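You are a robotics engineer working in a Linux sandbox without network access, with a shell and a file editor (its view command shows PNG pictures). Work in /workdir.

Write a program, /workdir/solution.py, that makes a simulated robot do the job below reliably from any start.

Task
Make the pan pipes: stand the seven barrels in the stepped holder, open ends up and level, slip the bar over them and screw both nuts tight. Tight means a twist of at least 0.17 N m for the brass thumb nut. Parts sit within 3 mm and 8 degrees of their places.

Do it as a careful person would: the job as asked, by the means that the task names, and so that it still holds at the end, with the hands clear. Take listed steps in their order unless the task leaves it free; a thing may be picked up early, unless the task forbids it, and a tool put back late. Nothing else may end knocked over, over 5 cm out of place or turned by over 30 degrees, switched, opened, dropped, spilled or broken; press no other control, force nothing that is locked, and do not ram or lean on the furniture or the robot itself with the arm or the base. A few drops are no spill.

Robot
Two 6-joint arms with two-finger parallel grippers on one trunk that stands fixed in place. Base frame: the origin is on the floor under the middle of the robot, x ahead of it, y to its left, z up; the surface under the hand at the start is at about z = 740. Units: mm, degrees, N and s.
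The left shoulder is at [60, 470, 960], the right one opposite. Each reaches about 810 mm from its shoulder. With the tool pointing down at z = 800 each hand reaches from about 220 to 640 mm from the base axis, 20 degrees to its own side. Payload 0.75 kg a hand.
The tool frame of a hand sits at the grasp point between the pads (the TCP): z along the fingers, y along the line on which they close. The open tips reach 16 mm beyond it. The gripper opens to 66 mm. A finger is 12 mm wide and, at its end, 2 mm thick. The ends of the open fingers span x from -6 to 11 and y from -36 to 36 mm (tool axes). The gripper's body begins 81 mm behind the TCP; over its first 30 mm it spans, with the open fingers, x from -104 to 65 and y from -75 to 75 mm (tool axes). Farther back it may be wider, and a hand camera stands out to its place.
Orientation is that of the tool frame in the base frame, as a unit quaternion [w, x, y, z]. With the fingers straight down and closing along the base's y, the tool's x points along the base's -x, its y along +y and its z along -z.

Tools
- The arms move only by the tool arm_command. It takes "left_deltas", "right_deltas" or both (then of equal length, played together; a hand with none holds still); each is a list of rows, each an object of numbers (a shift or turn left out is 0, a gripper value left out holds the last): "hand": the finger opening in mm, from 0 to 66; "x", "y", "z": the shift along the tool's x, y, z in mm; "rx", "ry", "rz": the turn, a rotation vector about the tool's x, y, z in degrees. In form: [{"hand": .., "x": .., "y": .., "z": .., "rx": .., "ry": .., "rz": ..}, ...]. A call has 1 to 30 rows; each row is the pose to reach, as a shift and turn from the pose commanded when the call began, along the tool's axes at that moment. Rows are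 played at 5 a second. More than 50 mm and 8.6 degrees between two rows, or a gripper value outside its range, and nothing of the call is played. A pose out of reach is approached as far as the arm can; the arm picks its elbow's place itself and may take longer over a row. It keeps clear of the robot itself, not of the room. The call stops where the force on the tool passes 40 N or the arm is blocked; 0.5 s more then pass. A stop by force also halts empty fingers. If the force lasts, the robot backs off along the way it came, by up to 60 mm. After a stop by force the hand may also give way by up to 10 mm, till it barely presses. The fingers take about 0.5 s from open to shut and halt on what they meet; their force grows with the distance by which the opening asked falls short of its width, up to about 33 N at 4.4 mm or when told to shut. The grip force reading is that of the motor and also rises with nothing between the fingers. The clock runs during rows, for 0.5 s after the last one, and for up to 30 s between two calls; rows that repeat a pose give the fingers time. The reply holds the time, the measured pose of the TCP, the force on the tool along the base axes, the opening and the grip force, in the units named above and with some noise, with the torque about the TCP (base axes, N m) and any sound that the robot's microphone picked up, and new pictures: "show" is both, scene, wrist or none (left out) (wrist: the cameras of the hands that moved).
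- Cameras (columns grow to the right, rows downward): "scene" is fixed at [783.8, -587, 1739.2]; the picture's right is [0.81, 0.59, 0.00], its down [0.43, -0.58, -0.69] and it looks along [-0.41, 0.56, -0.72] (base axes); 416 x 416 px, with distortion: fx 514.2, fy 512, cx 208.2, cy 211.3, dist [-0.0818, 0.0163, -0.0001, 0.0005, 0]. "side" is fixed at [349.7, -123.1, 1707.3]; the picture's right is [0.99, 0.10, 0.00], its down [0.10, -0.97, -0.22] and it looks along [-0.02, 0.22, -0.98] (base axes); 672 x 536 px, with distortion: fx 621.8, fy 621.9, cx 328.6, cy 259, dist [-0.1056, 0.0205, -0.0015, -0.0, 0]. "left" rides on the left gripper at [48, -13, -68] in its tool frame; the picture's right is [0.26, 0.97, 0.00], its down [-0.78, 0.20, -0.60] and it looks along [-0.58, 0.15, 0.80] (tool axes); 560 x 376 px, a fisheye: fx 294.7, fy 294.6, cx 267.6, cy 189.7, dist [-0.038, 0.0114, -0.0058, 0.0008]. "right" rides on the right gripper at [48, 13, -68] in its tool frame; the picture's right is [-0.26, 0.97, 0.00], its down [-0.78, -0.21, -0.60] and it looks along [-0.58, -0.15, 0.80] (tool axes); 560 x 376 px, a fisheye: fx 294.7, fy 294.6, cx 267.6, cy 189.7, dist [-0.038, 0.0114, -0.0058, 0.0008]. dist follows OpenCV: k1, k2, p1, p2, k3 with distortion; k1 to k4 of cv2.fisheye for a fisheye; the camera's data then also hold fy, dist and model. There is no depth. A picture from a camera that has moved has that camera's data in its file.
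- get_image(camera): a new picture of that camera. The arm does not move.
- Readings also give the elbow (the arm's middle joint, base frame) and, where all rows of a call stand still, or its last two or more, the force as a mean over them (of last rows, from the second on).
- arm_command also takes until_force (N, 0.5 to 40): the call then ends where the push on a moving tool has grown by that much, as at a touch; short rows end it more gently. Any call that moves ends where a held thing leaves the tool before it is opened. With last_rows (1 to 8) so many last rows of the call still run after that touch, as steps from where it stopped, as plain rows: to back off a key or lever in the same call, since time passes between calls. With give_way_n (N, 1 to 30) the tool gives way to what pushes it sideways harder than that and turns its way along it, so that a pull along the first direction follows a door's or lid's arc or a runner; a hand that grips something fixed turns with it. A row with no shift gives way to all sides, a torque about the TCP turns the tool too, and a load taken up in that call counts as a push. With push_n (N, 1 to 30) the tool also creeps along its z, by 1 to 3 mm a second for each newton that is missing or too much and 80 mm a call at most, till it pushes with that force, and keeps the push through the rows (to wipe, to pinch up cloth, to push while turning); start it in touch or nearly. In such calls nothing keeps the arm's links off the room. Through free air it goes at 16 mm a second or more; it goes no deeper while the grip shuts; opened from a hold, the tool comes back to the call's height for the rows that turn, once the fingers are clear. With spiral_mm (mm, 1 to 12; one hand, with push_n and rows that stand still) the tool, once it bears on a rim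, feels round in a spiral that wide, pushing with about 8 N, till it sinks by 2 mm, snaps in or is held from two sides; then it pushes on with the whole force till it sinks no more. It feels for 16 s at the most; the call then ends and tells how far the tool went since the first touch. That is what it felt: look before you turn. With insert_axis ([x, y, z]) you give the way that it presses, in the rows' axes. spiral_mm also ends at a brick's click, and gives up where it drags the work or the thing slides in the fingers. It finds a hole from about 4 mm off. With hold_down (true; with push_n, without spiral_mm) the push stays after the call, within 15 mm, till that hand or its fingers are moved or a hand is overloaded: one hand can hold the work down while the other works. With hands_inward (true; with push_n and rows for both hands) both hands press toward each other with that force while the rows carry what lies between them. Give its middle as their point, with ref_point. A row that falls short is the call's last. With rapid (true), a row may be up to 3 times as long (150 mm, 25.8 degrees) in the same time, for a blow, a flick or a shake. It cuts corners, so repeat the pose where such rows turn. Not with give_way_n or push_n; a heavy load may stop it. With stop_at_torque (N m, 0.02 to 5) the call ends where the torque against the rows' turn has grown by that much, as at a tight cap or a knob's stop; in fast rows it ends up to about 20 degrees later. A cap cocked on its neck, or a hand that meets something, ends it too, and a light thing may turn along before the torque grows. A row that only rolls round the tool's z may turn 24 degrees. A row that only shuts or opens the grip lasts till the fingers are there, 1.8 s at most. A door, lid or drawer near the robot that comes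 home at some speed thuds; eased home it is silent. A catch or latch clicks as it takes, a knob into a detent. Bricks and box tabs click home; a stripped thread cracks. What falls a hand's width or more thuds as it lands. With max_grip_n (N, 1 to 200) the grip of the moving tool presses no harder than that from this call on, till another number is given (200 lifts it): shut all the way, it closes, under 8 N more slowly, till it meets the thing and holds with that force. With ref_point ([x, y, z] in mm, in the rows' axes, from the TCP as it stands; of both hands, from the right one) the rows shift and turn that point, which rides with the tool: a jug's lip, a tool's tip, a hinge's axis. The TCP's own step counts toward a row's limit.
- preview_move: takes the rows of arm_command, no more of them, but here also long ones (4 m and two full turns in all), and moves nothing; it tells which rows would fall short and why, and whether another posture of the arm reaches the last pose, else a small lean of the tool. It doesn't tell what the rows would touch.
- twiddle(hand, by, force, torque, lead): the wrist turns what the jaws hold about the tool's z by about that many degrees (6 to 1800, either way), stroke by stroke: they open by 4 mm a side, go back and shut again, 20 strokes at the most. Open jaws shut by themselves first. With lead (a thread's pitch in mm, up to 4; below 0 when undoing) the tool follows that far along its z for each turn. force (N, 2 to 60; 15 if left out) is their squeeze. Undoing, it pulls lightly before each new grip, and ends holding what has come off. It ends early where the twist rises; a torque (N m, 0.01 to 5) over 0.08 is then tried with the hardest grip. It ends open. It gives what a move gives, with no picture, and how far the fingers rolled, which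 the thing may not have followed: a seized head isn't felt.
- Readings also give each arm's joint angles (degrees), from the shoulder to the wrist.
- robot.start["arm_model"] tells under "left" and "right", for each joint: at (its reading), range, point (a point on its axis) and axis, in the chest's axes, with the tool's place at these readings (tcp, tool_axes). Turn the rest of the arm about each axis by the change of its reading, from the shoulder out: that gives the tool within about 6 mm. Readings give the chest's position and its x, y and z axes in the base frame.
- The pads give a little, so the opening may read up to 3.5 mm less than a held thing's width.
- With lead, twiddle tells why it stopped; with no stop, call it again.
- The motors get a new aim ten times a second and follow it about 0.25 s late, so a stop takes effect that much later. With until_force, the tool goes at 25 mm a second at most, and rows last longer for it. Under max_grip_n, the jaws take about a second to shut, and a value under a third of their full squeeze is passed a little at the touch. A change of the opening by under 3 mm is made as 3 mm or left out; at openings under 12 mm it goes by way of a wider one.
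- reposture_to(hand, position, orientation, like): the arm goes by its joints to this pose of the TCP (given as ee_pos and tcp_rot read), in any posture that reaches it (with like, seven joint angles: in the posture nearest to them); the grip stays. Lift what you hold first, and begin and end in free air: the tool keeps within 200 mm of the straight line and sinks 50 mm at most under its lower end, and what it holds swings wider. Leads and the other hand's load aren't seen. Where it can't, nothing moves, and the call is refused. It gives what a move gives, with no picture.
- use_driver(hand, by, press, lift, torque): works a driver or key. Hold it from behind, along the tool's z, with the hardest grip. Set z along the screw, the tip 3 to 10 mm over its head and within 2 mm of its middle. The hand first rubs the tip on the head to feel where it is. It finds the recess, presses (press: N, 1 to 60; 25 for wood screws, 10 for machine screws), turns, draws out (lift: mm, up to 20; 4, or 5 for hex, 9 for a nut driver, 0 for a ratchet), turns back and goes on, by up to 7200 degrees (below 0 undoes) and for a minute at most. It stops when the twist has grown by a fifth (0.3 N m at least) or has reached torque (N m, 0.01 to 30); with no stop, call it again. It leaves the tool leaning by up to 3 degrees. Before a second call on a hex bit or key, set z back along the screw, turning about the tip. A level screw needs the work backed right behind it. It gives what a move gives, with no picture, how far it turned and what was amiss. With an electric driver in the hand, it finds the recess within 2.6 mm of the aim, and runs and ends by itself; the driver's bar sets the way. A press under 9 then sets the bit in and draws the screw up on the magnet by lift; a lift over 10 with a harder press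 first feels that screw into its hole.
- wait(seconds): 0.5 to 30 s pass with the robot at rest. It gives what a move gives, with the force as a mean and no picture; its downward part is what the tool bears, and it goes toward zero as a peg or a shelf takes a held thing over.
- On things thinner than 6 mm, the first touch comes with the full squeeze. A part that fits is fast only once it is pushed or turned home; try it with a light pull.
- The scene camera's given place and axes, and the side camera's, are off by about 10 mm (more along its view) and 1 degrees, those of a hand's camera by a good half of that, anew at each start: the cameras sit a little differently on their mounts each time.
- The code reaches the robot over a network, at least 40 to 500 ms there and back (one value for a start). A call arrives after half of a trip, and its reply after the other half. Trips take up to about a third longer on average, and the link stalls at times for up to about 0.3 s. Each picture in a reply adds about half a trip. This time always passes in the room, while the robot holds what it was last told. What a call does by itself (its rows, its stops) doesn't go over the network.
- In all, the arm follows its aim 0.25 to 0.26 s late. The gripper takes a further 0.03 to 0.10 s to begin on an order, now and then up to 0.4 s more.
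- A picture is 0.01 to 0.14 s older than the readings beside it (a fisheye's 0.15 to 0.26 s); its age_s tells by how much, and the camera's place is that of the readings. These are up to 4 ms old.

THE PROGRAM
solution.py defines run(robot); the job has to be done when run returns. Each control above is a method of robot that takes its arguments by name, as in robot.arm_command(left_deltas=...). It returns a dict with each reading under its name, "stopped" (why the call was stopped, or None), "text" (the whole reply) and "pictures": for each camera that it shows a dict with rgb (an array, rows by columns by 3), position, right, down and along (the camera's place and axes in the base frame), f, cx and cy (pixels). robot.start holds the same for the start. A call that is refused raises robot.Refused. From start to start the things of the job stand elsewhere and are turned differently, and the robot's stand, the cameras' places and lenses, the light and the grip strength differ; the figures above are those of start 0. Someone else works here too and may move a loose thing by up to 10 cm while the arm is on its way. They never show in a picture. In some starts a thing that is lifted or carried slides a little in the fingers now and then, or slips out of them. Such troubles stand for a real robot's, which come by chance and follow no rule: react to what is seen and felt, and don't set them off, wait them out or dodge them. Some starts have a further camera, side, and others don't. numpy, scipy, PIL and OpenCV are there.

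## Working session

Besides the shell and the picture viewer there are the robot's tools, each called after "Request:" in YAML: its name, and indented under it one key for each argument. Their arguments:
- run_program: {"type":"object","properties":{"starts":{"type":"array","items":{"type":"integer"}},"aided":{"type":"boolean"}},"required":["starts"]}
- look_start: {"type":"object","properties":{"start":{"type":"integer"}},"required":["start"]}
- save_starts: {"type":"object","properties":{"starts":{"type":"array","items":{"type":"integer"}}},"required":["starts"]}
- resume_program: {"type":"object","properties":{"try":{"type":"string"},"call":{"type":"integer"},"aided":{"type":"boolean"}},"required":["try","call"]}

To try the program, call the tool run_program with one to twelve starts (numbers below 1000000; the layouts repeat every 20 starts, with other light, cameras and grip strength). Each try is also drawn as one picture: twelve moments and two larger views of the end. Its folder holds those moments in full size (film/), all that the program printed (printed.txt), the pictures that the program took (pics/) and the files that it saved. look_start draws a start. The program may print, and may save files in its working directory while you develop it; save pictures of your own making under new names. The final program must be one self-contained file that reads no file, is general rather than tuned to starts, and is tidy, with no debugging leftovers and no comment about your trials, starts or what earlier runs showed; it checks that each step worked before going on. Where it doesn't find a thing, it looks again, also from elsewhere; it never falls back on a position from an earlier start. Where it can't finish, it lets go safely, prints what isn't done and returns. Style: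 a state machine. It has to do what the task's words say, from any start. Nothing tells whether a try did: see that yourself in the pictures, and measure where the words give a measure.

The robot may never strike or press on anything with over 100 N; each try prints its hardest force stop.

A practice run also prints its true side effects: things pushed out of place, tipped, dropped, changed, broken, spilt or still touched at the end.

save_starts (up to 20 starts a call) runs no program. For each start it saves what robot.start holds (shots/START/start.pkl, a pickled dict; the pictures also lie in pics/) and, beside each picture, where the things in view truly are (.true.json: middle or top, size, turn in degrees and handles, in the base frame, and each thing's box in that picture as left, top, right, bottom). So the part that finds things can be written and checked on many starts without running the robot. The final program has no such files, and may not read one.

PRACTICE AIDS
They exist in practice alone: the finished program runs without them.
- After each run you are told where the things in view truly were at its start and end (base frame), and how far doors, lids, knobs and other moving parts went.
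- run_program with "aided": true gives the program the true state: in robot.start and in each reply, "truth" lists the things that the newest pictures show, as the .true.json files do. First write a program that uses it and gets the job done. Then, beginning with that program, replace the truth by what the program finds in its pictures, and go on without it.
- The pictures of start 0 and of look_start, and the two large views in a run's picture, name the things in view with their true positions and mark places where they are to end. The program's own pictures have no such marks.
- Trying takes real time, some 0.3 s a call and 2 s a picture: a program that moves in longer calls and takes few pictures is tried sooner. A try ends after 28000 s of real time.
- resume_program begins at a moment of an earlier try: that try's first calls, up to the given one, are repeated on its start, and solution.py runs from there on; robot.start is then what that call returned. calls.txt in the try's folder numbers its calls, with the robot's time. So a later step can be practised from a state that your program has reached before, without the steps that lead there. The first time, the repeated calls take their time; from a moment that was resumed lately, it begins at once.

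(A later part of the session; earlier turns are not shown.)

```bash
cd /workdir; cat src/blob.py src/kit.py src/world.py
```

```text
# ---------------------------------------------------------------- finding a loose part by its colour

TONE_AXES = unit([[1, -1, 0], [1, 1, -2], [1, 1, 1]])
TONES = SHADES @ TONE_AXES.T


def misfit(hues, paint, palest, deepest):
    """From 0 to 1: how far each hue is from the paint's, within this range of its saturation."""
    strength = np.clip((hues * paint).sum(-1) / (paint ** 2).sum(-1), palest, deepest)
    return np.clip(np.linalg.norm(hues - paint * strength[:, None], axis=1) / .13 - .25, 0, 1)


class Sight:
    """A hand picture, its camera's pose, the known things before it, and the part that is sought."""

    def __init__(self, view, camera, parts, piece):
        self.view, self.camera, self.parts, self.piece = view, camera, parts, piece

    def shows(self, points):
        points = apply(inv(self.camera), points)
        distances = np.linalg.norm(points, axis=1)
        return self.view.sees(points) & (distances < 420) & (cast(self.parts, unit(points))[0] > distances)

    def patch(self, middle, spare=14):
        point = apply(inv(self.camera), middle)
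        half = 1.15 * self.view.focus[0] * math.atan((self.piece.radius + spare) / np.linalg.norm(point))
        stride = half / (28 if self.piece.small else 50)
        return Patch(self, self.view.project(point) - half, (2 * half, 2 * half), stride)

    def spots(self):
        """Places where enough of the part's paint shows."""
        patch, spots = Patch(self, np.zeros(2), self.view.rgb.shape[1::-1], 2), []
        mask = (patch.evidence > .4).reshape(patch.pixels.shape[:2]).astype(np.uint8)
        mask = cv2.morphologyEx(mask, cv2.MORPH_OPEN, np.ones((2, 2)))
        count, labels = cv2.connectedComponents(cv2.morphologyEx(mask, cv2.MORPH_CLOSE, np.ones((5, 5))))
        for label in range(1, count):
            inside = labels.ravel() == label
            ray = self.camera[:3, :3] @ unit(patch.rays[inside].mean(0))
            if ray[2] < -.3:
                distance = min(np.median(patch.depth[inside]), -self.camera[2, 3] / ray[2]) + 8 / ray[2]
                if inside.sum() * (2 * distance / self.view.focus[0]) ** 2 > 8 * self.piece.radius:
                    spots.append(self.camera[:3, 3] + ray * distance)
        return spots


class Patch:
    """Some pixels of a sight, and how far each speaks for the part's paint rather than for the known things there."""

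    def __init__(self, sight, corner, size, stride):
        view, self.camera, self.solids = sight.view, sight.camera, sight.piece.solids
        self.pixels = corner + np.stack(np.meshgrid(*[np.arange(0, n, stride) for n in size]), -1)
        self.rays = view.rays(self.pixels.reshape(-1, 2))
        self.depth, behind, _ = cast(sight.parts, self.rays)
        tones = np.log(sample(cv2.GaussianBlur(view.rgb, (0, 0), .8), self.pixels).reshape(-1, 3) + 8) @ TONE_AXES.T
        hue, expected, own = tones[:, :2], TONES[behind, :2], TONES[self.solids[0].paint, :2]
        plain = np.linalg.norm(hue - expected, axis=1) < .1
        if plain.sum() > 100:
            hue = hue - np.median((hue - expected)[plain], 0)
        palest = np.interp(tones[:, 2], (9, 9.25), (.52, .3))
        against, toward = misfit(hue, expected, .7, 1.3), misfit(hue, own, palest, 1.8)
        self.usable = view.sees(self.rays * 100) & ~np.isin(behind, [PAINTS.index('steel'), PAINTS.index('finger')])
        self.usable &= ~view.glare(self.pixels).ravel()
        self.evidence = (against - toward) * self.usable
        sure = self.evidence > .5
        self.dark = np.clip(2 * (np.median(tones[sure, 2]) - tones[:, 2]) - 1.5, -1, 1) if sure.any() else 0 * sure

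    def score(self, pose):
        """The shares of the patch that speak for this pose, that the part would cover, and that fit its dark holes."""
        depth, paint, _ = cast([(inv(self.camera) @ pose, self.solids)], self.rays)
        shown = (depth < self.depth + 3) & self.usable
        hole = shown & (paint == PAINTS.index('hole'))
        return np.array([self.evidence[shown].sum(), shown.sum(), self.dark[hole].sum()]) / len(shown)


def climb(score, pose, pivot, moves, size):
    """Improve a pose by ever smaller tries of some shifts and turns about the point pivot of its own frame."""
    best = score(pose)
    for _ in range(60):
        start = best
        for move in np.vstack([moves, -moves]) * size:
            about = frame(None, apply(pose, pivot))
            trial = about @ twist(move) @ inv(about) @ pose
            value = score(trial)
            if value > best:
                best, pose = value, trial
        if best < start + 1e-5:
            size /= 2
        if size < .3:
            break
    return best, pose


def meeting_point(eyes, points):
    """The point nearest to the lines from these eyes through these points."""
    across = [np.eye(3) - .99 * np.outer(ray, ray) for ray in unit(np.subtract(points, eyes))]
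    return np.linalg.solve(sum(across), sum(a @ point for a, point in zip(across, points)))


def resting_pose(sights, spot, terrain, berths):
    """The pose at rest, maybe one of the berths, that explains these sights best; None if no pose does."""
    piece = sights[0].piece
    patches = [sight.patch(spot) for sight in sights]

    def gap(pose):
        corners = apply(pose, piece.corners)
        return (corners[:, 2] - terrain.under(corners)).min()

    def score(pose, supported=False):
        evidence, cover, holes = sum(patch.score(pose) for patch in patches)
        return evidence + holes - (0 if supported else .02 * min(abs(gap(pose)), 8) * cover)

    moves = np.diag([1, 1, 1] + [1 / piece.radius] * 3)
    poses = [frame(turn, spot) @ shifted(*-piece.middle) for turn in piece.attitudes]
    fits = [(1.06 * score(pose, True), pose) for pose in berths]
    for pose in poses[:2] + sorted(poses[2:], key=score)[-5:]:
        fits.append(climb(score, pose, piece.middle, moves, 4))
        if abs(math.sin(2 * tilt_of(pose))) < .01:
            value, level = climb(score, shifted(z=-gap(pose)) @ pose, piece.middle, moves[[0, 1, 5]], 4)
            fits.append((1.06 * value, level))
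    pose = max(fits, key=lambda fit: fit[0])[1]
    evidence, cover, _ = sum(patch.score(pose) for patch in patches)
    stray = sum(np.maximum(patch.evidence, 0).mean() for patch in patches) - evidence
    return pose if evidence > max(.33 * cover, .7 * stray) and gap(pose) < 15 else None


# ---------------------------------------------------------------- the kit

# Lengths in mm, in the board's frame: the origin is on the table under its middle. A barrel is (length, x, y).
TABLE_Z = 740.0
BOARD_TOP, BOARD_HALF = 11.0, (110, 260)
BARRELS = {'pink': (58.3, 60, -220), 'purple': (65.4, 0, 190), 'blue': (73.4, -60, 130), 'green': (82.4, 60, 220),
           'yellow': (87.3, 60, -160), 'orange': (98.0, 0, -190), 'red': (110.0, 60, 160)}
BARREL_RADIUS, SOCKET_TOP = 6.0, 29.0
HOLDER_AT, BAR_AT = (45, 0, 0), (-50, -20, 19)
HOLE_PITCH, STEP_PLUS_LENGTH, POST_TOP, STUD_TOP, STUD_Y = 17.0, 155.7, 102.0, 122.0, 88.0
HOLE_DEPTH, NUTS = 26.7, {'left nut': STUD_Y, 'right nut': -STUD_Y}
BAR_THICK, NUT_HEIGHT, NUT_COLLAR, NUT_RADIUS, THREAD = 8.0, 14.0, 4.0, 12.0, 6.0


def hole_mouth(name):
    return np.array([0, (list(BARRELS).index(name) - 3) * HOLE_PITCH, STEP_PLUS_LENGTH - BARRELS[name][0]])


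def board_solids():
    (x, y), top = BOARD_HALF, BOARD_TOP
    solids = [box('board', (-x, x), (-y, y), (top - .5, top)),
              box('table', (.1 - x, x - .1), (.1 - y, y - .1), (0, top - .5), False),
              box('label', (-105.3, -90.9), (-55, 55), (top, top + .2)),
              box('block', (19.6, 70.4), (-11.8, 11.8), (top, 36))]
    for s in (-1, 1):
        solids += [box('block', (19.6, 70.4), (s * 70.7, s * 112.4), (top, 36)),
                   box('block', (-69.8, -30.2), (s * 70 - 23.7, s * 70 - 16.3), (top, 19))]
    return solids + [box('block', (x - 13.4, x + 13.4), (y - 13.4, y + 13.4), (top, SOCKET_TOP))
                     for _, x, y in BARRELS.values()]


def holder_solids():
    solids = []
    for s in (-1, 1):
        solids += [box('ply', (-13, 13), (s * 59.6, s * 99.9), (BOARD_TOP, POST_TOP)),
                   cylinder('steel', 0, s * STUD_Y, (POST_TOP, STUD_TOP), 3, False)]
    for name in BARRELS:
        _, y, z = hole_mouth(name)
        solids += [box('ply', (-13, 13), (y - HOLE_PITCH / 2, y + HOLE_PITCH / 2), (BOARD_TOP, z)),
                   opening(0, y, z, 6.2)]
    return solids


def bar_solids():
    solids = []
    for s in (-1, 1):
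        solids += [box('bar', (-13.8, 13.8), (s * 60.2, s * 99.8), (0, BAR_THICK)),
                   box('bar', (s * 7.5, s * 13.8), (-60.2, 60.2), (0, BAR_THICK)),
                   opening(0, s * STUD_Y, BAR_THICK, 3.6)]
    return solids


def barrel_solids(name):
    length = BARRELS[name][0]
    return [cylinder(name, 0, 0, (0, length), BARREL_RADIUS - .1), opening(0, 0, length, 4.7, False)]


def nut_solids():
    """The flanks mirror their surroundings, so only the top face and its hole are traced."""
    return [cylinder('brass', 0, 0, (NUT_HEIGHT - .1, NUT_HEIGHT), NUT_RADIUS), opening(0, 0, NUT_HEIGHT, 3.3),
            cylinder('steel', 0, 0, (NUT_COLLAR, NUT_HEIGHT - .1), NUT_RADIUS - .1, False),
            cylinder('steel', 0, 0, (0, NUT_COLLAR), 6.5, False), opening(0, 0, 0, 3.3, False)]


def finger_solids(width):
    """The fingertips, and unpainted blocks that hide what lies behind the knuckles."""
    rings = {15.4: ((-1.4, -.06), (8.6, -.06), (8.6, 1.55), (-1.4, 1.55)),
             -25: ((-16, 4.07), (10.8, 4.07), (16.2, 20.5), (-16, 20.5))}
    solids = []
    for s in (-1, 1):
        solids += [Solid('finger', [(x, s * (width / 2 + y), z) for z, ring in rings.items() for x, y in ring]),
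                   box('steel', (-30, 22), (s * (width / 2 + 16), s * (width / 2 + 50)), (-22, -75), False),
                   box('steel', (-30, 12), (s * (width / 2 + 3), s * (width / 2 + 24)), (-23, -75), False)]
    return solids


def board_guesses(view):
    """The two likeliest poses of the board in the base frame, from its blue outline in one picture."""
    cell, centre, half = 8.0, np.array([420.0, 50.0]), 75
    cells = np.stack(np.meshgrid(*[np.arange(-half, half + 1) * cell] * 2), -1)
    shade = cv2.GaussianBlur(np.log(view.rgb + 8), (0, 0), 1)
    blue = shade[..., 2] - shade[..., 0]
    x, y = np.meshgrid(np.arange(-18, 19) * cell, np.arange(-37, 38) * cell)
    outside = np.maximum(abs(x) - BOARD_HALF[0], abs(y) - BOARD_HALF[1])
    inner, outer = (outside < -6) & (outside > -30), (outside > 6) & (outside < 30)
    pattern = (inner / inner.sum() - outer / outer.sum()).astype(np.float32)
    best = (-np.inf,)
    for angle in np.radians(np.arange(-90, 90, 3)):
        plane = yawed(angle, [*centre, TABLE_Z + BOARD_TOP])
        points = apply(inv(view.given) @ plane, np.dstack([cells, 0 * cells[..., 0]]))
        seen = view.sees(points)
        values = sample(blue, view.project(points))
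        if seen.sum() < 200:
            continue
        flat = np.clip(values - np.percentile(values[seen], 15) - .3, -.25, .25) * seen
        _, score, _, (i, j) = cv2.minMaxLoc(cv2.matchTemplate(flat.astype(np.float32), pattern, cv2.TM_CCORR))
        if score > best[0]:
            best = (score, plane @ frame(None, [*cells[j + 37, i + 18], -BOARD_TOP]))
    return [best[1], best[1] @ yawed(math.pi)] if len(best) > 1 else []


# ---------------------------------------------------------------- what is known, and how well

def spread(shift, turn):
    """Standard errors of a pose: shifts in mm and turns in degrees, each one number or three."""
    return np.r_[np.ones(3) * shift, np.ones(3) * turn * DEG]


def grid(*axes):
    return np.array(list(itertools.product(*axes)), float)


class Node:
    """An uncertain pose (in the board's frame, or the tool frame of the arm that carries it) or six joint offsets."""

    def __init__(self, slot, pose, solids=(), arm=None):
        self.slot, self.pose, self.solids, self.arm, self.known = slot, pose, solids, arm, True


class Marks(dict):
    """For each part that a picture shows: the number of its edge points, and the share of them that match."""

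    def share(self, name):
        return self.get(name, (0, 0))[1]

    def confirm(self, name):
        return self.share(name) >= .5

    def refute(self, name):
        count, share = self.get(name, (0, 0))
        return count * (.5 - share) > 10


class World:
    """One Kalman filter over the board, the parts, the arms' joint offsets and the hand cameras' mounts."""

    def __init__(self):
        self.nodes, self.cov, self.parts = [], np.zeros((0, 0)), {}
        self.site = self.add(shifted(z=TABLE_Z), spread(0, 0))
        self.site.known = False
        self.add_part('board', np.eye(4), board_solids(), spread(0, 0))
        self.add_part('holder', shifted(*HOLDER_AT), holder_solids(), spread((1, 1, .1), (.1, .1, .5)))
        self.add_part('bar', shifted(*BAR_AT), bar_solids(), spread((2, 2, .1), (.1, .1, 1)))
        for name, (_, x, y) in BARRELS.items():
            self.add_part(name, shifted(x, y, BOARD_TOP), barrel_solids(name), spread((.5, .5, .1), 1))
        for name, y in NUTS.items():
            self.add_part(name, shifted(0, 2.5 * y, BOARD_TOP), nut_solids(), spread(0, 0))
            self.parts[name].known = False

    def add(self, pose, errors, solids=(), arm=None):
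        node = Node(slice(len(self.cov), len(self.cov) + 6), pose, solids, arm)
        self.nodes.append(node)
        self.cov = np.pad(self.cov, (0, 6))
        self.loosen(node, errors)
        return node

    def add_part(self, name, pose, solids, errors):
        self.parts[name] = self.add(pose, errors, solids)

    def loosen(self, node, errors, about=None):
        """Allow for further errors, in the node's own axes or about another frame given like its pose."""
        lever = np.eye(6) if about is None else adjoint(inv(node.pose) @ about)
        self.cov[node.slot, node.slot] += lever * np.square(errors) @ lever.T

    def put(self, node, pose, errors, arm=None, about=None):
        """Forget all about a node and give it a new pose."""
        node.pose, node.arm, node.known = pose, arm, True
        self.cov[node.slot], self.cov[:, node.slot] = 0, 0
        self.loosen(node, errors, about)

    def pose_of(self, name):
        part = self.parts[name]
        return part.arm.tool() @ part.pose if part.arm else part.pose

    def save(self):
        return [node.pose for node in self.nodes], self.cov.copy()

    def restore(self, state):
        for node, pose in zip(self.nodes, state[0]):
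            node.pose = pose
        self.cov = state[1].copy()

    def scene(self, arm):
        """What this arm's camera has before it: names, poses in the camera with solids, and their Jacobians."""
        eye = inv(arm.mount.pose)
        pose, jacobian = arm.chain.forward(arm.q + arm.bias.pose)
        hand = eye @ inv(arm.slack.pose)
        site = hand @ inv(pose) @ self.site.pose
        carried, resting = np.zeros((2, 6, len(self.cov)))
        carried[:, arm.mount.slot] = resting[:, arm.mount.slot] = -np.eye(6)
        resting[:, arm.slack.slot], resting[:, self.site.slot] = -adjoint(eye), adjoint(site)
        resting[:, arm.bias.slot] = -adjoint(hand @ frame(pose[:3, :3].T)) @ jacobian
        names, parts, jacobians = ['fingers'], [(eye, finger_solids(arm.width))], [carried]
        for name, part in self.parts.items():
            if part.known and part.arm in (arm, None):
                names.append(name)
                parts.append(((eye if part.arm else site) @ part.pose, part.solids))
                jacobians.append((carried if part.arm else resting).copy())
                jacobians[-1][:, part.slot] = adjoint(parts[-1][0])
        return names, parts, np.array(jacobians)

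    def edges(self, arm, view, wanted, pitch=.016):
        names, parts, jacobians = self.scene(arm)
        edges = Edges(view, parts, [i for i, name in enumerate(names) if name in wanted], pitch)
        return names, edges, jacobians

    def shift(self, step):
        for node in self.nodes:
            node.pose = node.pose + step[node.slot] if node.pose.ndim == 1 else node.pose @ twist(step[node.slot])

    def snap(self, arm, view, wanted, steps):
        """A coarse start for fit: take the best of some steps of the named parts in the camera's frame."""
        names, edges, jacobians = self.edges(arm, view, wanted, .025)
        if len(edges.point) > 10:
            h = jacobians[names.index(wanted[0])]
            gain = self.cov @ h.T @ np.linalg.inv(h @ self.cov @ h.T + np.diag(spread(.2, .05) ** 2))
            self.shift(gain @ edges.best_of(view, steps))

    def fit(self, arm, view, wanted, rounds=3):
        """Draw the named parts' edges onto the picture, and mark how well they fit."""
        moved, size = np.zeros(len(self.cov)), np.eye(len(self.cov))
        for remaining in range(rounds, -1, -1):
            names, edges, jacobians = self.edges(arm, view, wanted)
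            if len(edges.point) < 10:
                return Marks()
            slopes = np.einsum('ni,nij->nj', edges.slopes(view), jacobians[edges.owner])
            doubt = np.sqrt(((slopes @ self.cov) * slopes).sum(1))
            reach = 3 + np.minimum(2.5 * doubt, 11) * (remaining / rounds) ** 2
            offset, found = edges.search(view, reach)
            step = 0 * moved
            for k in range(7):
                scale = np.maximum(reach * .6 * .7 ** k, reach * .2)
                weight = found / (1 + ((offset - slopes @ step) / scale) ** 2) ** 2 / .8 ** 2
                normal = size + self.cov @ slopes.T @ (slopes * weight[:, None])
                step = np.linalg.solve(normal, self.cov @ (slopes.T @ (weight * offset)) - moved)
            self.shift(step)
            moved += step
        self.cov = np.linalg.solve(normal, self.cov)
        self.cov = (self.cov + self.cov.T) / 2
        good = found & (abs(offset - slopes @ step) < 1)
        counts = np.bincount(edges.owner)
        return Marks((names[i], (counts[i], good[edges.owner == i].mean())) for i in np.flatnonzero(counts >= 12))

    def observe(self, arm, view, wanted, rounds=3):
        """Learn from a hand picture, leaving out the parts that it doesn't confirm. Returns the marks of all."""
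        self.put(arm.slack, np.eye(4), spread(.5, .1))
        self.loosen(self.site, spread((.2, .2, 0), (0, 0, .04)))
        self.loosen(arm.bias, .03 * DEG + .002 * abs(arm.q - arm.q_seen))
        arm.q_seen = arm.q
        for name in wanted:
            if name not in ('fingers', 'board'):
                part = self.parts[name]
                if part.arm:
                    self.loosen(part, spread((.1, .03, .3), (.1, .5, .1)), shifted(3, 0, 10))
                else:
                    self.loosen(part, spread((.2, .2, .05), .05))
        before, left_out = self.save(), {}
        while True:
            marks = self.fit(arm, view, set(wanted) - set(left_out), rounds)
            poor = {name: mark for name, mark in marks.items() if not marks.confirm(name)}
            if not poor:
                return Marks({**marks, **left_out})
            self.restore(before)
            left_out.update(poor)
```

```bash
cd /workdir; cat src/plan.py; cat exp/lib.py; cat exp/dev.py; cat exp/x_nutdrop.py
```

```text
# ---------------------------------------------------------------- choosing hand poses

SAFE_Z = 146.0
MARGINS = (1, 4, 8)
PAD = np.array([3.6, 0, 12.5])
TIPS, PRESS = grid((-1.4, 8.6), (-1.55, 1.55), [15.4]), 3.5
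BASE_SLAB = box('steel', (-200, 185), (-700, 700), (740, 845))
ROLLS = np.array([yawed(angle) for angle in np.radians(np.arange(0, 360, 15))])


def hand_pose(place, azimuth, tilt=0.0):
    """Fingers down, the camera on the side away from azimuth; with tilt they point toward azimuth."""
    return yawed(azimuth, place) @ frame(rot([0, -tilt, 0]) @ np.diag([-1.0, 1, -1]))


def hand_outline(width):
    """Points on the hand in the tool frame, each with the index of the margin that it keeps."""
    groups = [grid((-22, 2, 26), np.linspace(-76, 76, 9), (-79, -101), [2]),
              grid((-45, -65, -85, -104), (-22, 0, 22), [-98], [2]), grid([-116], (-22, 0, 22), [-120], [2]),
              grid((-35, 0, 35), (-35, 0, 35), np.arange(-120, -240, -28), [2])]
    groups += [grid([x], (-25, 0, 25), [z], [2]) for x, z in ((42, -62), (56, -66), (66, -82), (65, -108))]
    for z in (15.4, 10, 4, -3, -11, -20, -30, -42, -55, -68):
        low, high, inner, outer = (np.interp(-z, (-15.4, 25, 50), ends) for ends in
                                   ((-1.4, -16, -25), (8.6, 16.2, 28), (0, 4, 4), (1.6, 20.5, 25)))
        ys = np.outer((-1, 1), width / 2 + np.array([inner, outer])).ravel()
        groups.append(grid(np.linspace(low, high, 4), ys, [z], [int(z < 0)]))
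    points = np.vstack(groups)
    return points[:, :3], points[:, 3].astype(int)


def along_axis(axis, place):
    """A frame with this z axis and a level y axis."""
    side = unit(np.cross(UP, axis)) if abs(axis[2]) < .99999 else np.array([0, 1.0, 0])
    return frame(np.stack([np.cross(side, axis), side, axis], 1), place)


class Piece:
    """How a part is held and where it belongs. A grip is a tool pose in the part's frame, with a cost."""

    def __init__(self, solids, seat, lead_in, width, grips, homes, drops=(0,), symmetric=True, steepest=90):
        self.solids, self.seat, self.lead_in, self.width, self.symmetric = solids, seat, lead_in, width, symmetric
        self.grips, self.grip_costs = (np.array(column) for column in zip(*grips))
        self.homes, self.drops, self.steepest = homes, drops, steepest
        self.rolls = ROLLS if symmetric else ROLLS[:1]
        self.corners = np.vstack([solid.corners for solid in solids])
        self.middle = (self.corners.min(0) + self.corners.max(0)) / 2
        self.radius = np.linalg.norm(self.corners - self.middle, axis=1).max()
        self.opening, self.parted, self.small = width + 16, width + 8, bool(self.radius < 20)
        headings, tilts = (range(0, 360, 15), (45, 90, 135)) if symmetric else (range(-90, 90, 10), (0, 90))
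        angles = [(0, 0), (0, 180 * symmetric)] + list(itertools.product(headings, tilts))
        self.attitudes = Rotation.from_euler('ZY', angles, degrees=True).as_matrix()

    def bottom(self, pose):
        return apply(pose, self.corners)[:, 2].min()

    def pinched(self, pose):
        """This pose in the tool frame as the pads set it right: square to them and midway between them."""
        on_axis = np.array([0, 0, apply(inv(pose), PAD)[2]])
        if self.symmetric:
            axis = unit(pose[:3, 2] * (1, 0, 1))
            turn = np.stack([np.cross((0, 1, 0), axis), (0, 1, 0), axis], 1)
        else:
            turn = rot(np.cross(pose[:3, 0], (0, np.sign(pose[1, 0]), 0))) @ pose[:3, :3]
        return frame(turn, apply(pose, on_axis) * (1, 0, 1)) @ shifted(*-on_axis)

    def resting(self, axis, place):
        """Its pose with this axis, its middle over place and its lowest point at that height."""
        pose = along_axis(axis, place) @ shifted(*-self.middle)
        return shifted(z=place[2] - self.bottom(pose)) @ pose


def end_on(tilt):
    """The cost of a grip from which the hand's camera looks along a barrel and so can't see it lean."""
    return 3 * math.exp(-((tilt + 36) / 18) ** 2)


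def all_pieces():
    pieces = {}
    for name in reversed(BARRELS):
        length, x, y = BARRELS[name]
        grips = [(hand_pose((0, 0, length - below), 0, tilt * DEG) @ shifted(-PAD[0], 0, -deep), cost + end_on(tilt))
                 for below, deep, cost in ((12, 8, 0), (6, 8, .4), (9, 14, 3)) for tilt in range(-130, 131, 10)]
        pieces[name] = Piece(barrel_solids(name), shifted(*hole_mouth(name) - UP * HOLE_DEPTH), HOLE_DEPTH, 12, grips,
                             [(shifted(x, y, BOARD_TOP), 'fit', SOCKET_TOP - BOARD_TOP)], (2, 9, 16))
    grips = [(hand_pose((0, 0, z), azimuth * DEG, tilt * DEG) @ shifted(*-PAD), cost)
             for z, cost in ((3.5, 0), (5.5, .2)) for azimuth in (-90, 90) for tilt in range(-35, 36, 5)]
    pieces['bar'] = Piece(bar_solids(), shifted(z=POST_TOP), STUD_TOP - POST_TOP, 27.6, grips,
                          [(shifted(*BAR_AT), 'lay')], symmetric=False)
    grips = [(hand_pose((0, 0, z), 0, tilt * DEG) @ shifted(*-PAD), cost)
             for z, cost in ((5, 0), (7, .1), (9, .2)) for tilt in range(-180, 180, 10)]
    for name, y in NUTS.items():
        pieces[name] = Piece(nut_solids(), shifted(0, y, STUD_TOP - 6), 6, 23.7, grips, [], steepest=36)
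    return pieces


PIECES = all_pieces()


class Terrain:
    """The heights of all that stands about, in cells of a millimetre. give loosens the margins of a plan."""

    HALF = 700

    def __init__(self, world, without=None, give=0):
        self.give = give
        tops = [apply(inv(world.site.pose), BASE_SLAB.corners)]
        for name, part in world.parts.items():
            if part.known and not part.arm and name != without:
                tops += [apply(part.pose, solid.corners) for solid in part.solids]
        self.heights = np.zeros((2 * self.HALF, 2 * self.HALF), np.uint8)
        for corners in sorted(tops, key=lambda corners: corners[:, 2].max()):
            outline = cv2.convexHull(np.rint(corners[:, :2] + self.HALF).astype(np.int32))
            cv2.fillConvexPoly(self.heights, outline, round(corners[:, 2].max()))
        discs = [cv2.getStructuringElement(cv2.MORPH_ELLIPSE, (2 * m + 3, 2 * m + 3)) for m in MARGINS]
        self.padded = np.array([cv2.dilate(self.heights, disc) + m for disc, m in zip(discs, MARGINS)])

    def cells(self, points):
        cells = np.clip(np.rint(points[..., :2] + self.HALF).astype(int), 0, 2 * self.HALF - 1)
        return cells[..., 1], cells[..., 0]

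    def under(self, points):
        return self.heights[self.cells(points)]

    def clearance(self, tools, width):
        """For each tool pose, the hand's least height over the padded terrain and its lowest point."""
        points, margins = hand_outline(width)
        points = points @ tools[:, :3, :3].transpose(0, 2, 1) + tools[:, None, :3, 3]
        return (points[..., 2] - self.padded[(margins, *self.cells(points))]).min(1), points[..., 2].min(1)

    def rate(self, arm, tools, width, load_bottom=np.inf):
        """The cost of bringing the hand straight down to each of these poses; inf where that can't be done."""
        cost = arm.strain(tools, 2 * self.give)
        reached = np.isfinite(cost)
        tools = tools[reached]
        clearance, lowest = self.clearance(tools, width)
        raised = tools.copy()
        raised[:, 2, 3] += np.maximum(SAFE_Z - np.minimum(lowest, load_bottom), 0)
        leaning = (np.arccos(np.clip(-tools[:, 2, 2], -1, 1)) / (45 * DEG)) ** 2 + 10 * tools[:, 2, 1] ** 2
        cost[reached] += np.where(clearance < -self.give, np.inf, .5 * arm.strain(raised, 2 * self.give) + leaning)
        cost[reached] += np.maximum(-clearance, 0)
        return cost

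    def free_spots(self, radius):
        """Level places on the board with this much room round them, spread out."""
        room = cv2.distanceTransform((self.heights == BOARD_TOP).astype(np.uint8), cv2.DIST_L2, 5)
        places, spots = grid(range(-100, 101, 10), range(-250, 251, 10), [BOARD_TOP]), []
        for place in places[np.argsort(-room[self.cells(places)])]:
            if room[self.cells(place)] >= radius and all(np.linalg.norm(place - spot) > 70 for spot in spots):
                spots.append(place)
        return spots[:8]


class Berth:
    """A pose at which a part is taken or let go, and the cheapest way to have it there for each arm and grip.

    Its kind is take, lay (on a level place) or fit (into something, the last lead_in mm of the way).
    """

    def __init__(self, terrain, arms, piece, grips, pose, kind, lead_in=0):
        self.pose, self.lead_in, self.final = pose, lead_in, False
        if kind == 'fit':
            ways = [(shifted(z=drop) @ roll, drop / 25) for drop in piece.drops for roll in piece.rolls
                    if drop <= max(lead_in - 8, 0)]
        else:
            leans = (0, -14, 14) if kind == 'lay' and piece.small else (0,)
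            ways = [(roll @ frame(rot([0, lean * DEG, 0]), piece.middle) @ shifted(*-piece.middle), abs(lean) / 20)
                    for lean in leans for roll in piece.rolls]
        poses, extra = (np.array(column) for column in zip(*ways))
        poses = pose @ poses
        if kind == 'lay':
            poses[:, 2, 3] += [piece.bottom(pose) - piece.bottom(way) for way in poses]
        tools = (poses @ grips[:, None]).reshape(-1, 4, 4)
        width = piece.opening if kind == 'take' else piece.parted
        costs = np.array([terrain.rate(arm, tools, width, piece.bottom(pose)) for arm in arms])
        steepest = (piece.steepest if kind == 'fit' else 53) + 3 * terrain.give
        costs[:, -tools[:, 2, 2] < math.cos(steepest * DEG)] = np.inf
        costs = costs.reshape(len(arms), len(grips), len(ways)) + extra
        self.costs, self.ways = costs.min(2), (inv(pose) @ poses)[costs.argmin(2)]


def rests(terrain, piece):
    """Where and how a part may be set down for a new grip."""
    axes = [roll[:3, 0] for roll in ROLLS[::3]] + [UP] * piece.small if piece.symmetric else []
    poses = [piece.resting(axis, spot) for spot in terrain.free_spots(22) for axis in axes]
    level = [pose for pose in poses if (terrain.under(apply(pose, piece.corners)) == BOARD_TOP).all()]
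    return piece.homes + [(pose, 'lay') for pose in level]


def route(terrain, arms, piece, seat, start, holder):
    """The first move on the cheapest way to the seat, by way of rests if need be.

    start is the part's pose: at rest, or in the tool frame of the arm holder. Returns the arm, its tool pose in the
    frame of start, the berth to go to and the part's pose in the berth's frame; None if there is no way.
    """
    def berth(*place, grips=piece.grips):
        return Berth(terrain, arms, piece, grips, *place)

    if holder:
        grips, first = inv(start)[None], np.array([[0 if arm is holder else np.inf] for arm in arms])
    else:
        take = berth(start, 'take')
        grips, first = piece.grips, take.costs + piece.grip_costs
    places, to_go = [(seat, 'fit', piece.lead_in)], np.zeros(1)
    puts = [berth(*places[0], grips=grips)]
    if np.isinf(first + puts[0].costs + to_go).all():
        places += rests(terrain, piece)
        puts += [berth(*place, grips=grips) for place in places[1:]]
        takes = [berth(place[0], 'take').costs + piece.grip_costs for place in places[1:]]
        later = [berth(*place) for place in places] if holder else puts
        moves = np.reshape([(costs + put.costs).min() + 10 for costs in takes for put in later], (-1, len(places)))
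        to_go = np.r_[to_go, np.full(len(takes), 100 if holder else np.inf)]
        for _ in range(3):
            to_go[1:] = np.minimum(to_go[1:], (moves + to_go).min(1))
    costs = np.array([first + put.costs + rest for put, rest in zip(puts, to_go)])
    if np.isinf(costs).all():
        return None
    put, arm, grip = np.unravel_index(costs.argmin(), costs.shape)
    puts[put].final = put == 0
    tool = grips[grip] if holder else take.ways[arm, grip] @ grips[grip]
    return arms[arm], tool, puts[put], puts[put].ways[arm, grip]


def way_out(terrain, arms, piece, pose):
    """How the shut fingertips best draw a part toward a place with room for a grip. Pulled, they hook into its hole.

    Returns the arm, the fingertips' lowest corner, the tool's pose at the touch and the shift; None if there is no way.
    """
    middle, corners = apply(pose, piece.middle), apply(pose, piece.corners)
    bottom, top = corners[:, 2].min(), corners[:, 2].max()
    ways = np.array([roll[:3, 0] * length for roll in ROLLS for length in range(30, 121, 18)])
    swept = middle + np.linspace(.1, 1, 20)[:, None, None] * ways[:, None, None]
    outer, inner = (terrain.under(swept + scale * (corners - middle)) - bottom for scale in (.9, .6))
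    snags = 5 * (outer > 2).any(2) + (abs(inner) > 2).any(2)
    takes = np.array([Berth(terrain, arms, piece, piece.grips, shifted(*way) @ pose, 'take').costs.min()
                      for way in ways])
    to_go = (np.linalg.norm(ways[:, None] - ways, axis=2) / 4 + 2 * takes + 9 * snags[:, -1]).min(1)
    costs = to_go + np.linalg.norm(ways, axis=1) * (.02 + snags.mean(1))
    hands = np.array([hand_pose((0, 0, 0), azimuth * DEG, tilt * DEG) @ roll
                      for azimuth in range(0, 360, 15) for tilt in range(5, 50, 10) for roll in ROLLS])
    tips = TIPS[(hands[:, 2, :3] @ TIPS.T).argmin(1)]
    hands[:, :3, 3] = -np.einsum('nij,nj->ni', hands[:, :3, :3], tips)
    best = (np.inf, None)
    for index, arm in itertools.product(np.argsort(costs)[:30], arms):
        way = ways[index]
        tools = shifted(*middle[:2], top) @ shifted(*-2 * unit(way)) @ hands
        cost = sum(terrain.rate(arm, shifted(*k * way - PRESS * UP) @ tools, 0) for k in np.linspace(0, 1, 5)) / 2
        cost += costs[index] + 8 * np.maximum(hands[:, :3, 2] @ unit(way), 0)
        if cost.min() < best[0]:
            best = (cost.min(), (arm, tips[cost.argmin()], tools[cost.argmin()], way))
    return best[1]


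def longest_stroke(terrain, arms, piece, seated):
    """The arm, the tilt and the falling azimuths of the longest clockwise turn that can be given to a nut."""
    azimuths, best = np.radians(np.arange(360, -360, -4)), (0, None, None, None)
    for arm, tilt in itertools.product(arms, np.radians([0, 8, -8, 14, -14, 20, -20, 26, -26, 32, -32])):
        tools = np.array([turning_pose(seated, azimuth, tilt) for azimuth in azimuths])
        free, roomy = (np.isfinite(terrain.rate(arm, tools, width)) for width in (piece.width, piece.parted))
        runs = np.cumsum(~free)
        for run in set(runs[roomy]):
            first, last = np.flatnonzero(roomy & (runs == run))[[0, -1]]
            worth = (last - first) / (1 + abs(tilt) / (20 * DEG))
            if worth > best[0]:
                best = (worth, arm, tilt, azimuths[first:last + 1])
    if best[0] < 3:
        raise Trouble('no hand has room to turn it')
    return best[1:]


def turning_pose(place, azimuth, tilt):
    return hand_pose(place + 7 * UP + 4 * abs(math.sin(tilt)) * UP, azimuth, tilt) @ shifted(-2.5, 0, -PAD[2])


def viewpoint(terrain, arms, target, scenery, avoid, floor, along):
    """The arm and the tool pose, no lower than floor, that show a point best.

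    The line of sight keeps away from the directions in avoid, and is drawn toward the vector along.
    """
    best = (np.inf, None, None)
    for arm in arms:
        tools = np.array([hand_pose((0, 0, 0), azimuth * DEG, tilt * DEG)
                          for azimuth in range(0, 360, 15) for tilt in (-30, -15, 0, 15, 30, 45)])
        sights = tools[:, :3, :3] @ unit(arm.mount.pose[:3, 2] + (0, 0, 1))
        eyes = tools[:, :3, :3] @ arm.mount.pose[:3, 3]
        distances = (floor - terrain.clearance(tools, 66)[1] + eyes[:, 2] - target[2]) / -sights[:, 2]
        distances = np.maximum(distances, 130)
        tools[:, :3, 3] = target - sights * distances[:, None] - eyes
        hidden = cast([(shifted(*-target) @ pose, solids) for pose, solids in scenery], -sights)[0]
        costs = arm.strain(tools) + distances / 100 + 4 * np.isfinite(hidden) + 6 * (sights[:, 2] + .85) ** 2
        costs += .1 * abs(arm.postures(tools) - arm.q).sum(1) - 6 * sights @ along
        for sight in avoid:
            costs += 3 * np.exp((sights @ sight - 1) / .15)
        if costs.min() < best[0]:
            best = (costs.min(), arm, tools[costs.argmin()])
    return best[1:]


import sys,pickle,os
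for f in ('geo','kin','track','kit','world','arm','blob','plan'): exec(open(f'/workdir/src/{f}.py').read())
np.set_printoptions(suppress=True,precision=2,linewidth=200)
import __main__
def unstream(name):
    f=open(name,'rb'); out=[]
    while True:
        try: out.append(pickle.load(f))
        except (EOFError,pickle.UnpicklingError): return out[0] if len(out)==1 and isinstance(out[0],list) else out
def load(d):
    L=unstream(d+'/log.pkl'); S=unstream(d+'/snaps.pkl')
    off=0
    if os.path.exists(d+'/base.txt'): off=int(open(d+'/base.txt').read())
    for s in S:
        n=s['n']-off
        while s['side'] not in L[n][2]['pictures']: n-=1
        s['view']=View(L[n][2]['pictures'][s['side']])
    return L,S
def P(T): return f'{T[:3,3]} z{T[:3,2]*57.3}'
exec(open('/workdir/exp/dev.py').read().split('def overlay')[1].split('_fit=')[0].join(['def overlay','']))
def fresh(b):
    w,a=pickle.loads(b)
    for n,p in w.parts.items():
        p.solids=barrel_solids(n) if n in BARRELS else nut_solids() if 'nut' in n else globals()[n+'_solids']()
    return w,a
_fit=World.fit
def fit(s,*a,**k):
    s.marks=_fit(s,*a,**k); return s.marks
World.fit=fit
def marks(w): return ' '.join(f'{k}:{c}/{v:.2f}' for k,(c,v) in sorted(w.marks.items()))


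import pickle, time, sys, os, traceback
np.set_printoptions(suppress=True,precision=1,linewidth=220)
class Stream(list):
    def __init__(s,name): s.f=open(name,'wb')
    def append(s,x):
        pickle.dump(x,s.f); s.f.flush()
        if isinstance(x,tuple): list.append(s,(x[0],x[1],{k:v for k,v in x[2].items() if k!='pictures'}))
def unstream(name):
    f=open(name,'rb'); out=[]
    while True:
        try: out.append(pickle.load(f))
        except (EOFError,pickle.UnpicklingError): return out[0] if len(out)==1 and isinstance(out[0],list) else out
class Rec:
    """records calls"""
    def __init__(s,robot): s._r=robot; s.start=robot.start; s.Refused=robot.Refused; s.log=Stream('log.pkl'); s.log.append(('start',{},robot.start)); s.base=0; s.t=robot.start['time_s']
    def n(s): return s.base+len(s.log)-1
    def __getattr__(s,name):
        if name.startswith('_'): raise AttributeError(name)
        f=getattr(s._r,name)
        def g(**k):
            if s.t-s.start['time_s']>CAP or time.time()-T0>REALCAP: raise KeyboardInterrupt
            o=f(**k); s.log.append((name,k,o)); s.t=o.get('time_s',s.t)
            if 'reach' in o.get('text','') : print('   !reach', s.n(),[l[:200] for l in o['text'].split('\n') if 'reach' in l])
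            if o.get('stopped'): print('   !stopped', s.n(), o['stopped'][:120])
            for key in o:
                if 'sound' in key or 'heard' in key or 'micro' in key: print('   !sound',s.n(),key,o[key])
            return o
        return g
def overlay(world,arm,view,wanted,name,s=2):
    names,E,_=world.edges(arm,view,wanted)
    im=cv2.resize(np.clip((view.rgb[...,::-1]/255)**.8*270,0,255).astype(np.uint8),None,fx=s,fy=s,interpolation=cv2.INTER_CUBIC)
    if len(E.point):
        off,ok=E.search(view,np.full(len(E.point),4.))
        for p,n,o,k in zip(E.pixel,E.normal,off,ok):
            a=tuple(((p+.5)*s-.5).round().astype(int))
            cv2.circle(im,a,1,(0,255,0) if k and abs(o)<.8 else (0,0,255),-1)
    cv2.imwrite(name,im,[cv2.IMWRITE_JPEG_QUALITY,80])
def P(T): return f'{T[:3,3]} z{T[:3,2]*57.3}'
def TH(T): return f'th{math.acos(np.clip(-T[2,2],-1,1))/DEG*(-1 if T[2,0]>0 else 1):.0f} az{math.atan2(-T[0,1],T[1,1])/DEG:.0f}'
_fit=World.fit
def fit(s,arm,view,wanted,rounds=3):
    m=_fit(s,arm,view,wanted,rounds); s.marks=m; s.allmarks={**getattr(s,'allmarks',{}),**m}; return m
World.fit=fit
JOB=[]
def truth_of(job,name):
    tr=job.robot.log[-1][2].get('truth') or []
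    b=[t for t in (job.robot.start.get('truth') or [])+tr if 'board' in t['name']]
    if not b or name is None: return ''
    b=np.array(b[-1]['centre'],float); b[2]=740; key='nut' if 'nut' in name else 'brown bar' if name=='bar' else name+' felt'
    c=apply(job.world.pose_of(name),PIECES[name].middle); ts=[t for t in tr if key in t['name']]
    if not ts: return ''
    t=min(ts,key=lambda t:np.linalg.norm(np.array(t['centre'])-b-c)); return f"| est-true {c-(np.array(t['centre'])-b)} tilt {tilt_of(job.world.pose_of(name))/DEG:.0f}/{t['tilt']}"
_obs=World.observe
def observe(s,arm,view,wanted,rounds=3):
    a=arm.tool(); s.allmarks={}; b=pickle.dumps((s,arm)); r=_obs(s,arm,view,wanted,rounds); n=arm.robot.n(); d=difference(a,arm.tool()); job=JOB[0]; ref={k for k,(c,v) in s.allmarks.items() if not r.confirm(k)}
    SNAP.append(dict(n=n,side=arm.side,name=job.name,wanted=list(wanted),before=b,after=pickle.dumps((s,arm))))
    print(f'  look {n} {arm.side[0]} {TH(arm.tool())} d',d[:3],np.degrees(d[3:]),' '.join(f'{k}:{c}/{v:.2f}' for k,(c,v) in sorted(s.allmarks.items()) if k in('board','holder','fingers',job.name) or v<.7),'REFUTED '+str(ref) if ref else '',truth_of(job,job.name) if job.name and job.part.known else '')
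    overlay(s,arm,view,wanted,f'o{n:04d}_{arm.side}.jpg'); return r
World.observe=observe
_re=Crew.recheck
def recheck(s,moves,pivot):
    a=s.world.pose_of(s.name); p,g,m=_re(s,moves,pivot); print(f'      recheck {s.name} gain {g:.3f} match {m:.2f} d',apply(p,pivot)-apply(a,pivot),f'{np.linalg.norm(difference(a,p)[3:])/DEG:.1f}deg', ('hand '+str(apply(inv(s.part.pose),PAD))+' %.1f'%(math.atan2(s.part.pose[0,2],-s.part.pose[2,2])/DEG)) if s.part.arm else P(s.part.pose)); return p,g,m
Crew.recheck=recheck
_rp=resting_pose
def resting_pose(*a):
    t=time.time(); p=_rp(*a); m=''
    if p is not None:
        pa=[x.patch(a[1]) for x in a[0]]; e,c,h=sum(x.score(p) for x in pa); m=f'{P(p)} match {e/c:.2f} holes {h/c:.3f} stray {sum(np.maximum(x.evidence,0).mean() for x in pa)/e-1:.2f}'
    print(f'      resting {time.time()-t:.1f}s spot',a[1],m); return p
_ease=Arm.ease; TR=[]
def ease(s,point,shift,urge):
    _ease(s,point,shift,urge); TR.append((apply(s.tool(),point),s.robot.log[-1][2][s.side+'_force'][2]))
Arm.ease=ease
_desc=Arm.descend
def descend(s,point,goal,*a,**k):
    TR.clear(); g=apply(s.tool(),point)-goal; ok=_desc(s,point,goal,*a,**k)
    print('      descend',s.robot.n(),'%.1f'%ok,'(%.1f %.1f %.0f)'%tuple(g),' '.join('(%.1f %.1f %.0f|%.0f)'%(*(p-goal),f) for p,f in TR)); return ok
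Arm.descend=descend
_glide=Arm.glide
def glide(s,poses,**k):
    n=s.robot.n()
    try: _glide(s,poses,**k)
    finally:
        job=JOB[0]; o=s.robot.log[-1][2]; w,x,y,z=o[s.side+'_tcp_rot']; R=Rotation.from_quat([x,y,z,w]).as_matrix()
        tr=[(t['centre'],t['tilt']) for c in s.robot.log[n-s.robot.base+1:] for t in c[2].get('truth') or [] if 'holder' in t['name']]; c=apply(job.world.site.pose,job.on_stud(0)); tr+=[t['yaw'] for t in o.get('truth') or [] if 'nut' in t['name'] and np.hypot(*(t['centre']-c)[:2])<20]
        print(f"      glide {len(poses)} torque {-R[:,2]@o[s.side+'_moment']:.2f} F {o[s.side+'_force']} w {s.width} height {job.nut_height():.1f} turns {job.turns[job.name]:.1f}",TH(s.tool()),'pad',apply(s.tool(),PAD)-job.on_stud(0),tr)
Arm.glide=glide
def wrap(name):
    f=getattr(Job,name)
    def g(s,*a,**k):
        print(f'== {name} {s.name} call {s.robot.n()} t {s.robot.t:.0f} real {time.time()-T0:.0f}'); STATES.append(dict(n=s.robot.n(),state=name,job=pickle.dumps(s))); return f(s,*a,**k)
    g.__name__=name; setattr(Job,name,g)
for _n in 'wake survey choose search pick drag carry lay insert reach_nut spin tighten inspect recover give_up leave'.split():
    if _n!='choose': wrap(_n)
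Arm.__getstate__=lambda s:{k:v for k,v in vars(s).items() if k not in('robot','view')}
Job.__getstate__=lambda s:{k:v for k,v in vars(s).items() if k!='robot'}
Node.__getstate__=lambda s:{k:v for k,v in vars(s).items() if k!='solids'}
for _c in [v for v in list(globals().values()) if isinstance(v,type) and v.__module__==__name__]:
    _c.__module__='__main__'; setattr(sys.modules['__main__'],_c.__name__,_c)
def revive(w):
    for n,p in w.parts.items(): p.solids=PIECES[n].solids if n in PIECES else globals()[n+'_solids']()
T0=time.time()
RESUME=None; CAP=2800; REALCAP=3300
def run(robot):
    global SNAP,STATES
    import signal
    def alarm(*a): raise KeyboardInterrupt
    try: signal.signal(signal.SIGALRM,alarm); signal.alarm(REALCAP+120)
    except ValueError: pass
    robot=Rec(robot); SNAP=Stream('snaps.pkl'); STATES=Stream('states.pkl')
    try:
        if RESUME:
            st=[s for s in unstream(f'/workdir/runs/{RESUME[0]}/states.pkl') if s['n']==RESUME[1]][-1]
            job=pickle.loads(st['job']); job.robot=robot; robot.base=RESUME[1]; open('base.txt','w').write(str(RESUME[1])); revive(job.world)
            for a in job.arms:
                a.robot=robot
                if a.side in robot.start['pictures']: a.view=View(robot.start['pictures'][a.side])
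            JOB.append(job); Job.wake=lambda s:getattr(s,st['state'])
        else:
            job=Job(robot); JOB.append(job)
        job.run(); print('END t',robot.t,'calls',robot.n(),'real %.0f'%(time.time()-T0))
    except KeyboardInterrupt: print('CAPPED t',robot.t)
    except Exception: print(traceback.format_exc())
    print('\n'.join(['.'*60]*60))


_carry=Job.carry; COUNT=collections.Counter(); RNG=[]
def nuts_true(job):
    o=job.robot.log[-1][2]; bs=[t for c in job.robot.log for t in c[2].get('truth') or [] if 'board' in t['name']]
    b=np.array(bs[-1]['centre'],float); b[2]=740
    return [(np.array(t['centre'])-b,t['tilt']) for t in o.get('truth') or [] if 'nut' in t['name']]
def carry(s):
    if not RNG: RNG.append(np.random.default_rng(int(abs(s.robot.start['left_ee_pos'][0])*10+abs(s.robot.start['right_ee_pos'][1])*100)+SEED))
    if s.name in NUTS and COUNT[s.name]<ND and s.arm.width>15:
        move=s.plan(s.part.pose,s.arm)
        if move and move[2].final:
            if COUNT[s.name]: print('RECOVERED',s.name,'t',s.robot.t)
            COUNT[s.name]+=1; f=min(RNG[0].uniform(.1,1.15),1); _,_,s.berth,s.way=move
            goal=s.arm.joints(s.raised(s.over_target(s.berth.lead_in+30))); s.rise()
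            s.swing(s.arm.tool(s.arm.q+(goal-s.arm.q)*f))
            s.arm.still(3,hand=s.piece.width+8); s.arm.still(3,hand=0); s.robot.wait(seconds=2)
            s.robot.get_image(camera='scene')
            print('DROPPED',s.name,COUNT[s.name],'t',s.robot.t,'call',s.robot.n(),'f %.2f'%f,P(s.world.pose_of(s.name)),nuts_true(s))
            for k in list(s.tries):
                if k[0]==s.name: s.tries[k]=int(k[1]=='pick')
    return _carry(s)
carry.__name__='carry'; Job.carry=carry
_way_out=way_out
def way_out(terrain,arms,piece,pose):
    m=_way_out(terrain,arms,piece,pose)
    print('   WAY from',P(pose),m and (m[0].side,TH(m[2]),'lean %.0f'%(math.asin(m[2][2,1])/DEG),m[1],m[3])); return m
def glide(s,poses,**k):
    n=len(s.robot.log); _glide(s,poses,**k); job=JOB[0]
    print('      glide',len(poses),'F',[c[2][s.side+'_force'] for c in s.robot.log[n:]],'miss',apply(s.tool(),PAD)-apply(poses[-1],PAD))
Arm.glide=glide
def reach_nut(s):
    print('RECOVERED and on the stud',s.name,'t',s.robot.t); s.tight.add(s.name); return s.choose
Job.reach_nut=reach_nut
_give=Job.give_up
def give_up(s):
    print('GAVE UP',s.name,'t',s.robot.t)
    if s.name=='left nut' and not s.holding():
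        s.seated.add(s.name); s.tight.add(s.name); s.part.known=True; s.part.pose=shifted(0,600,-100); return s.choose
    return _give(s)
give_up.__name__='give_up'; Job.give_up=give_up
TRIES.update(search=8,pick=9,drag=5)
SEED=0; ND=4; CAP=2900; REALCAP=2700
```

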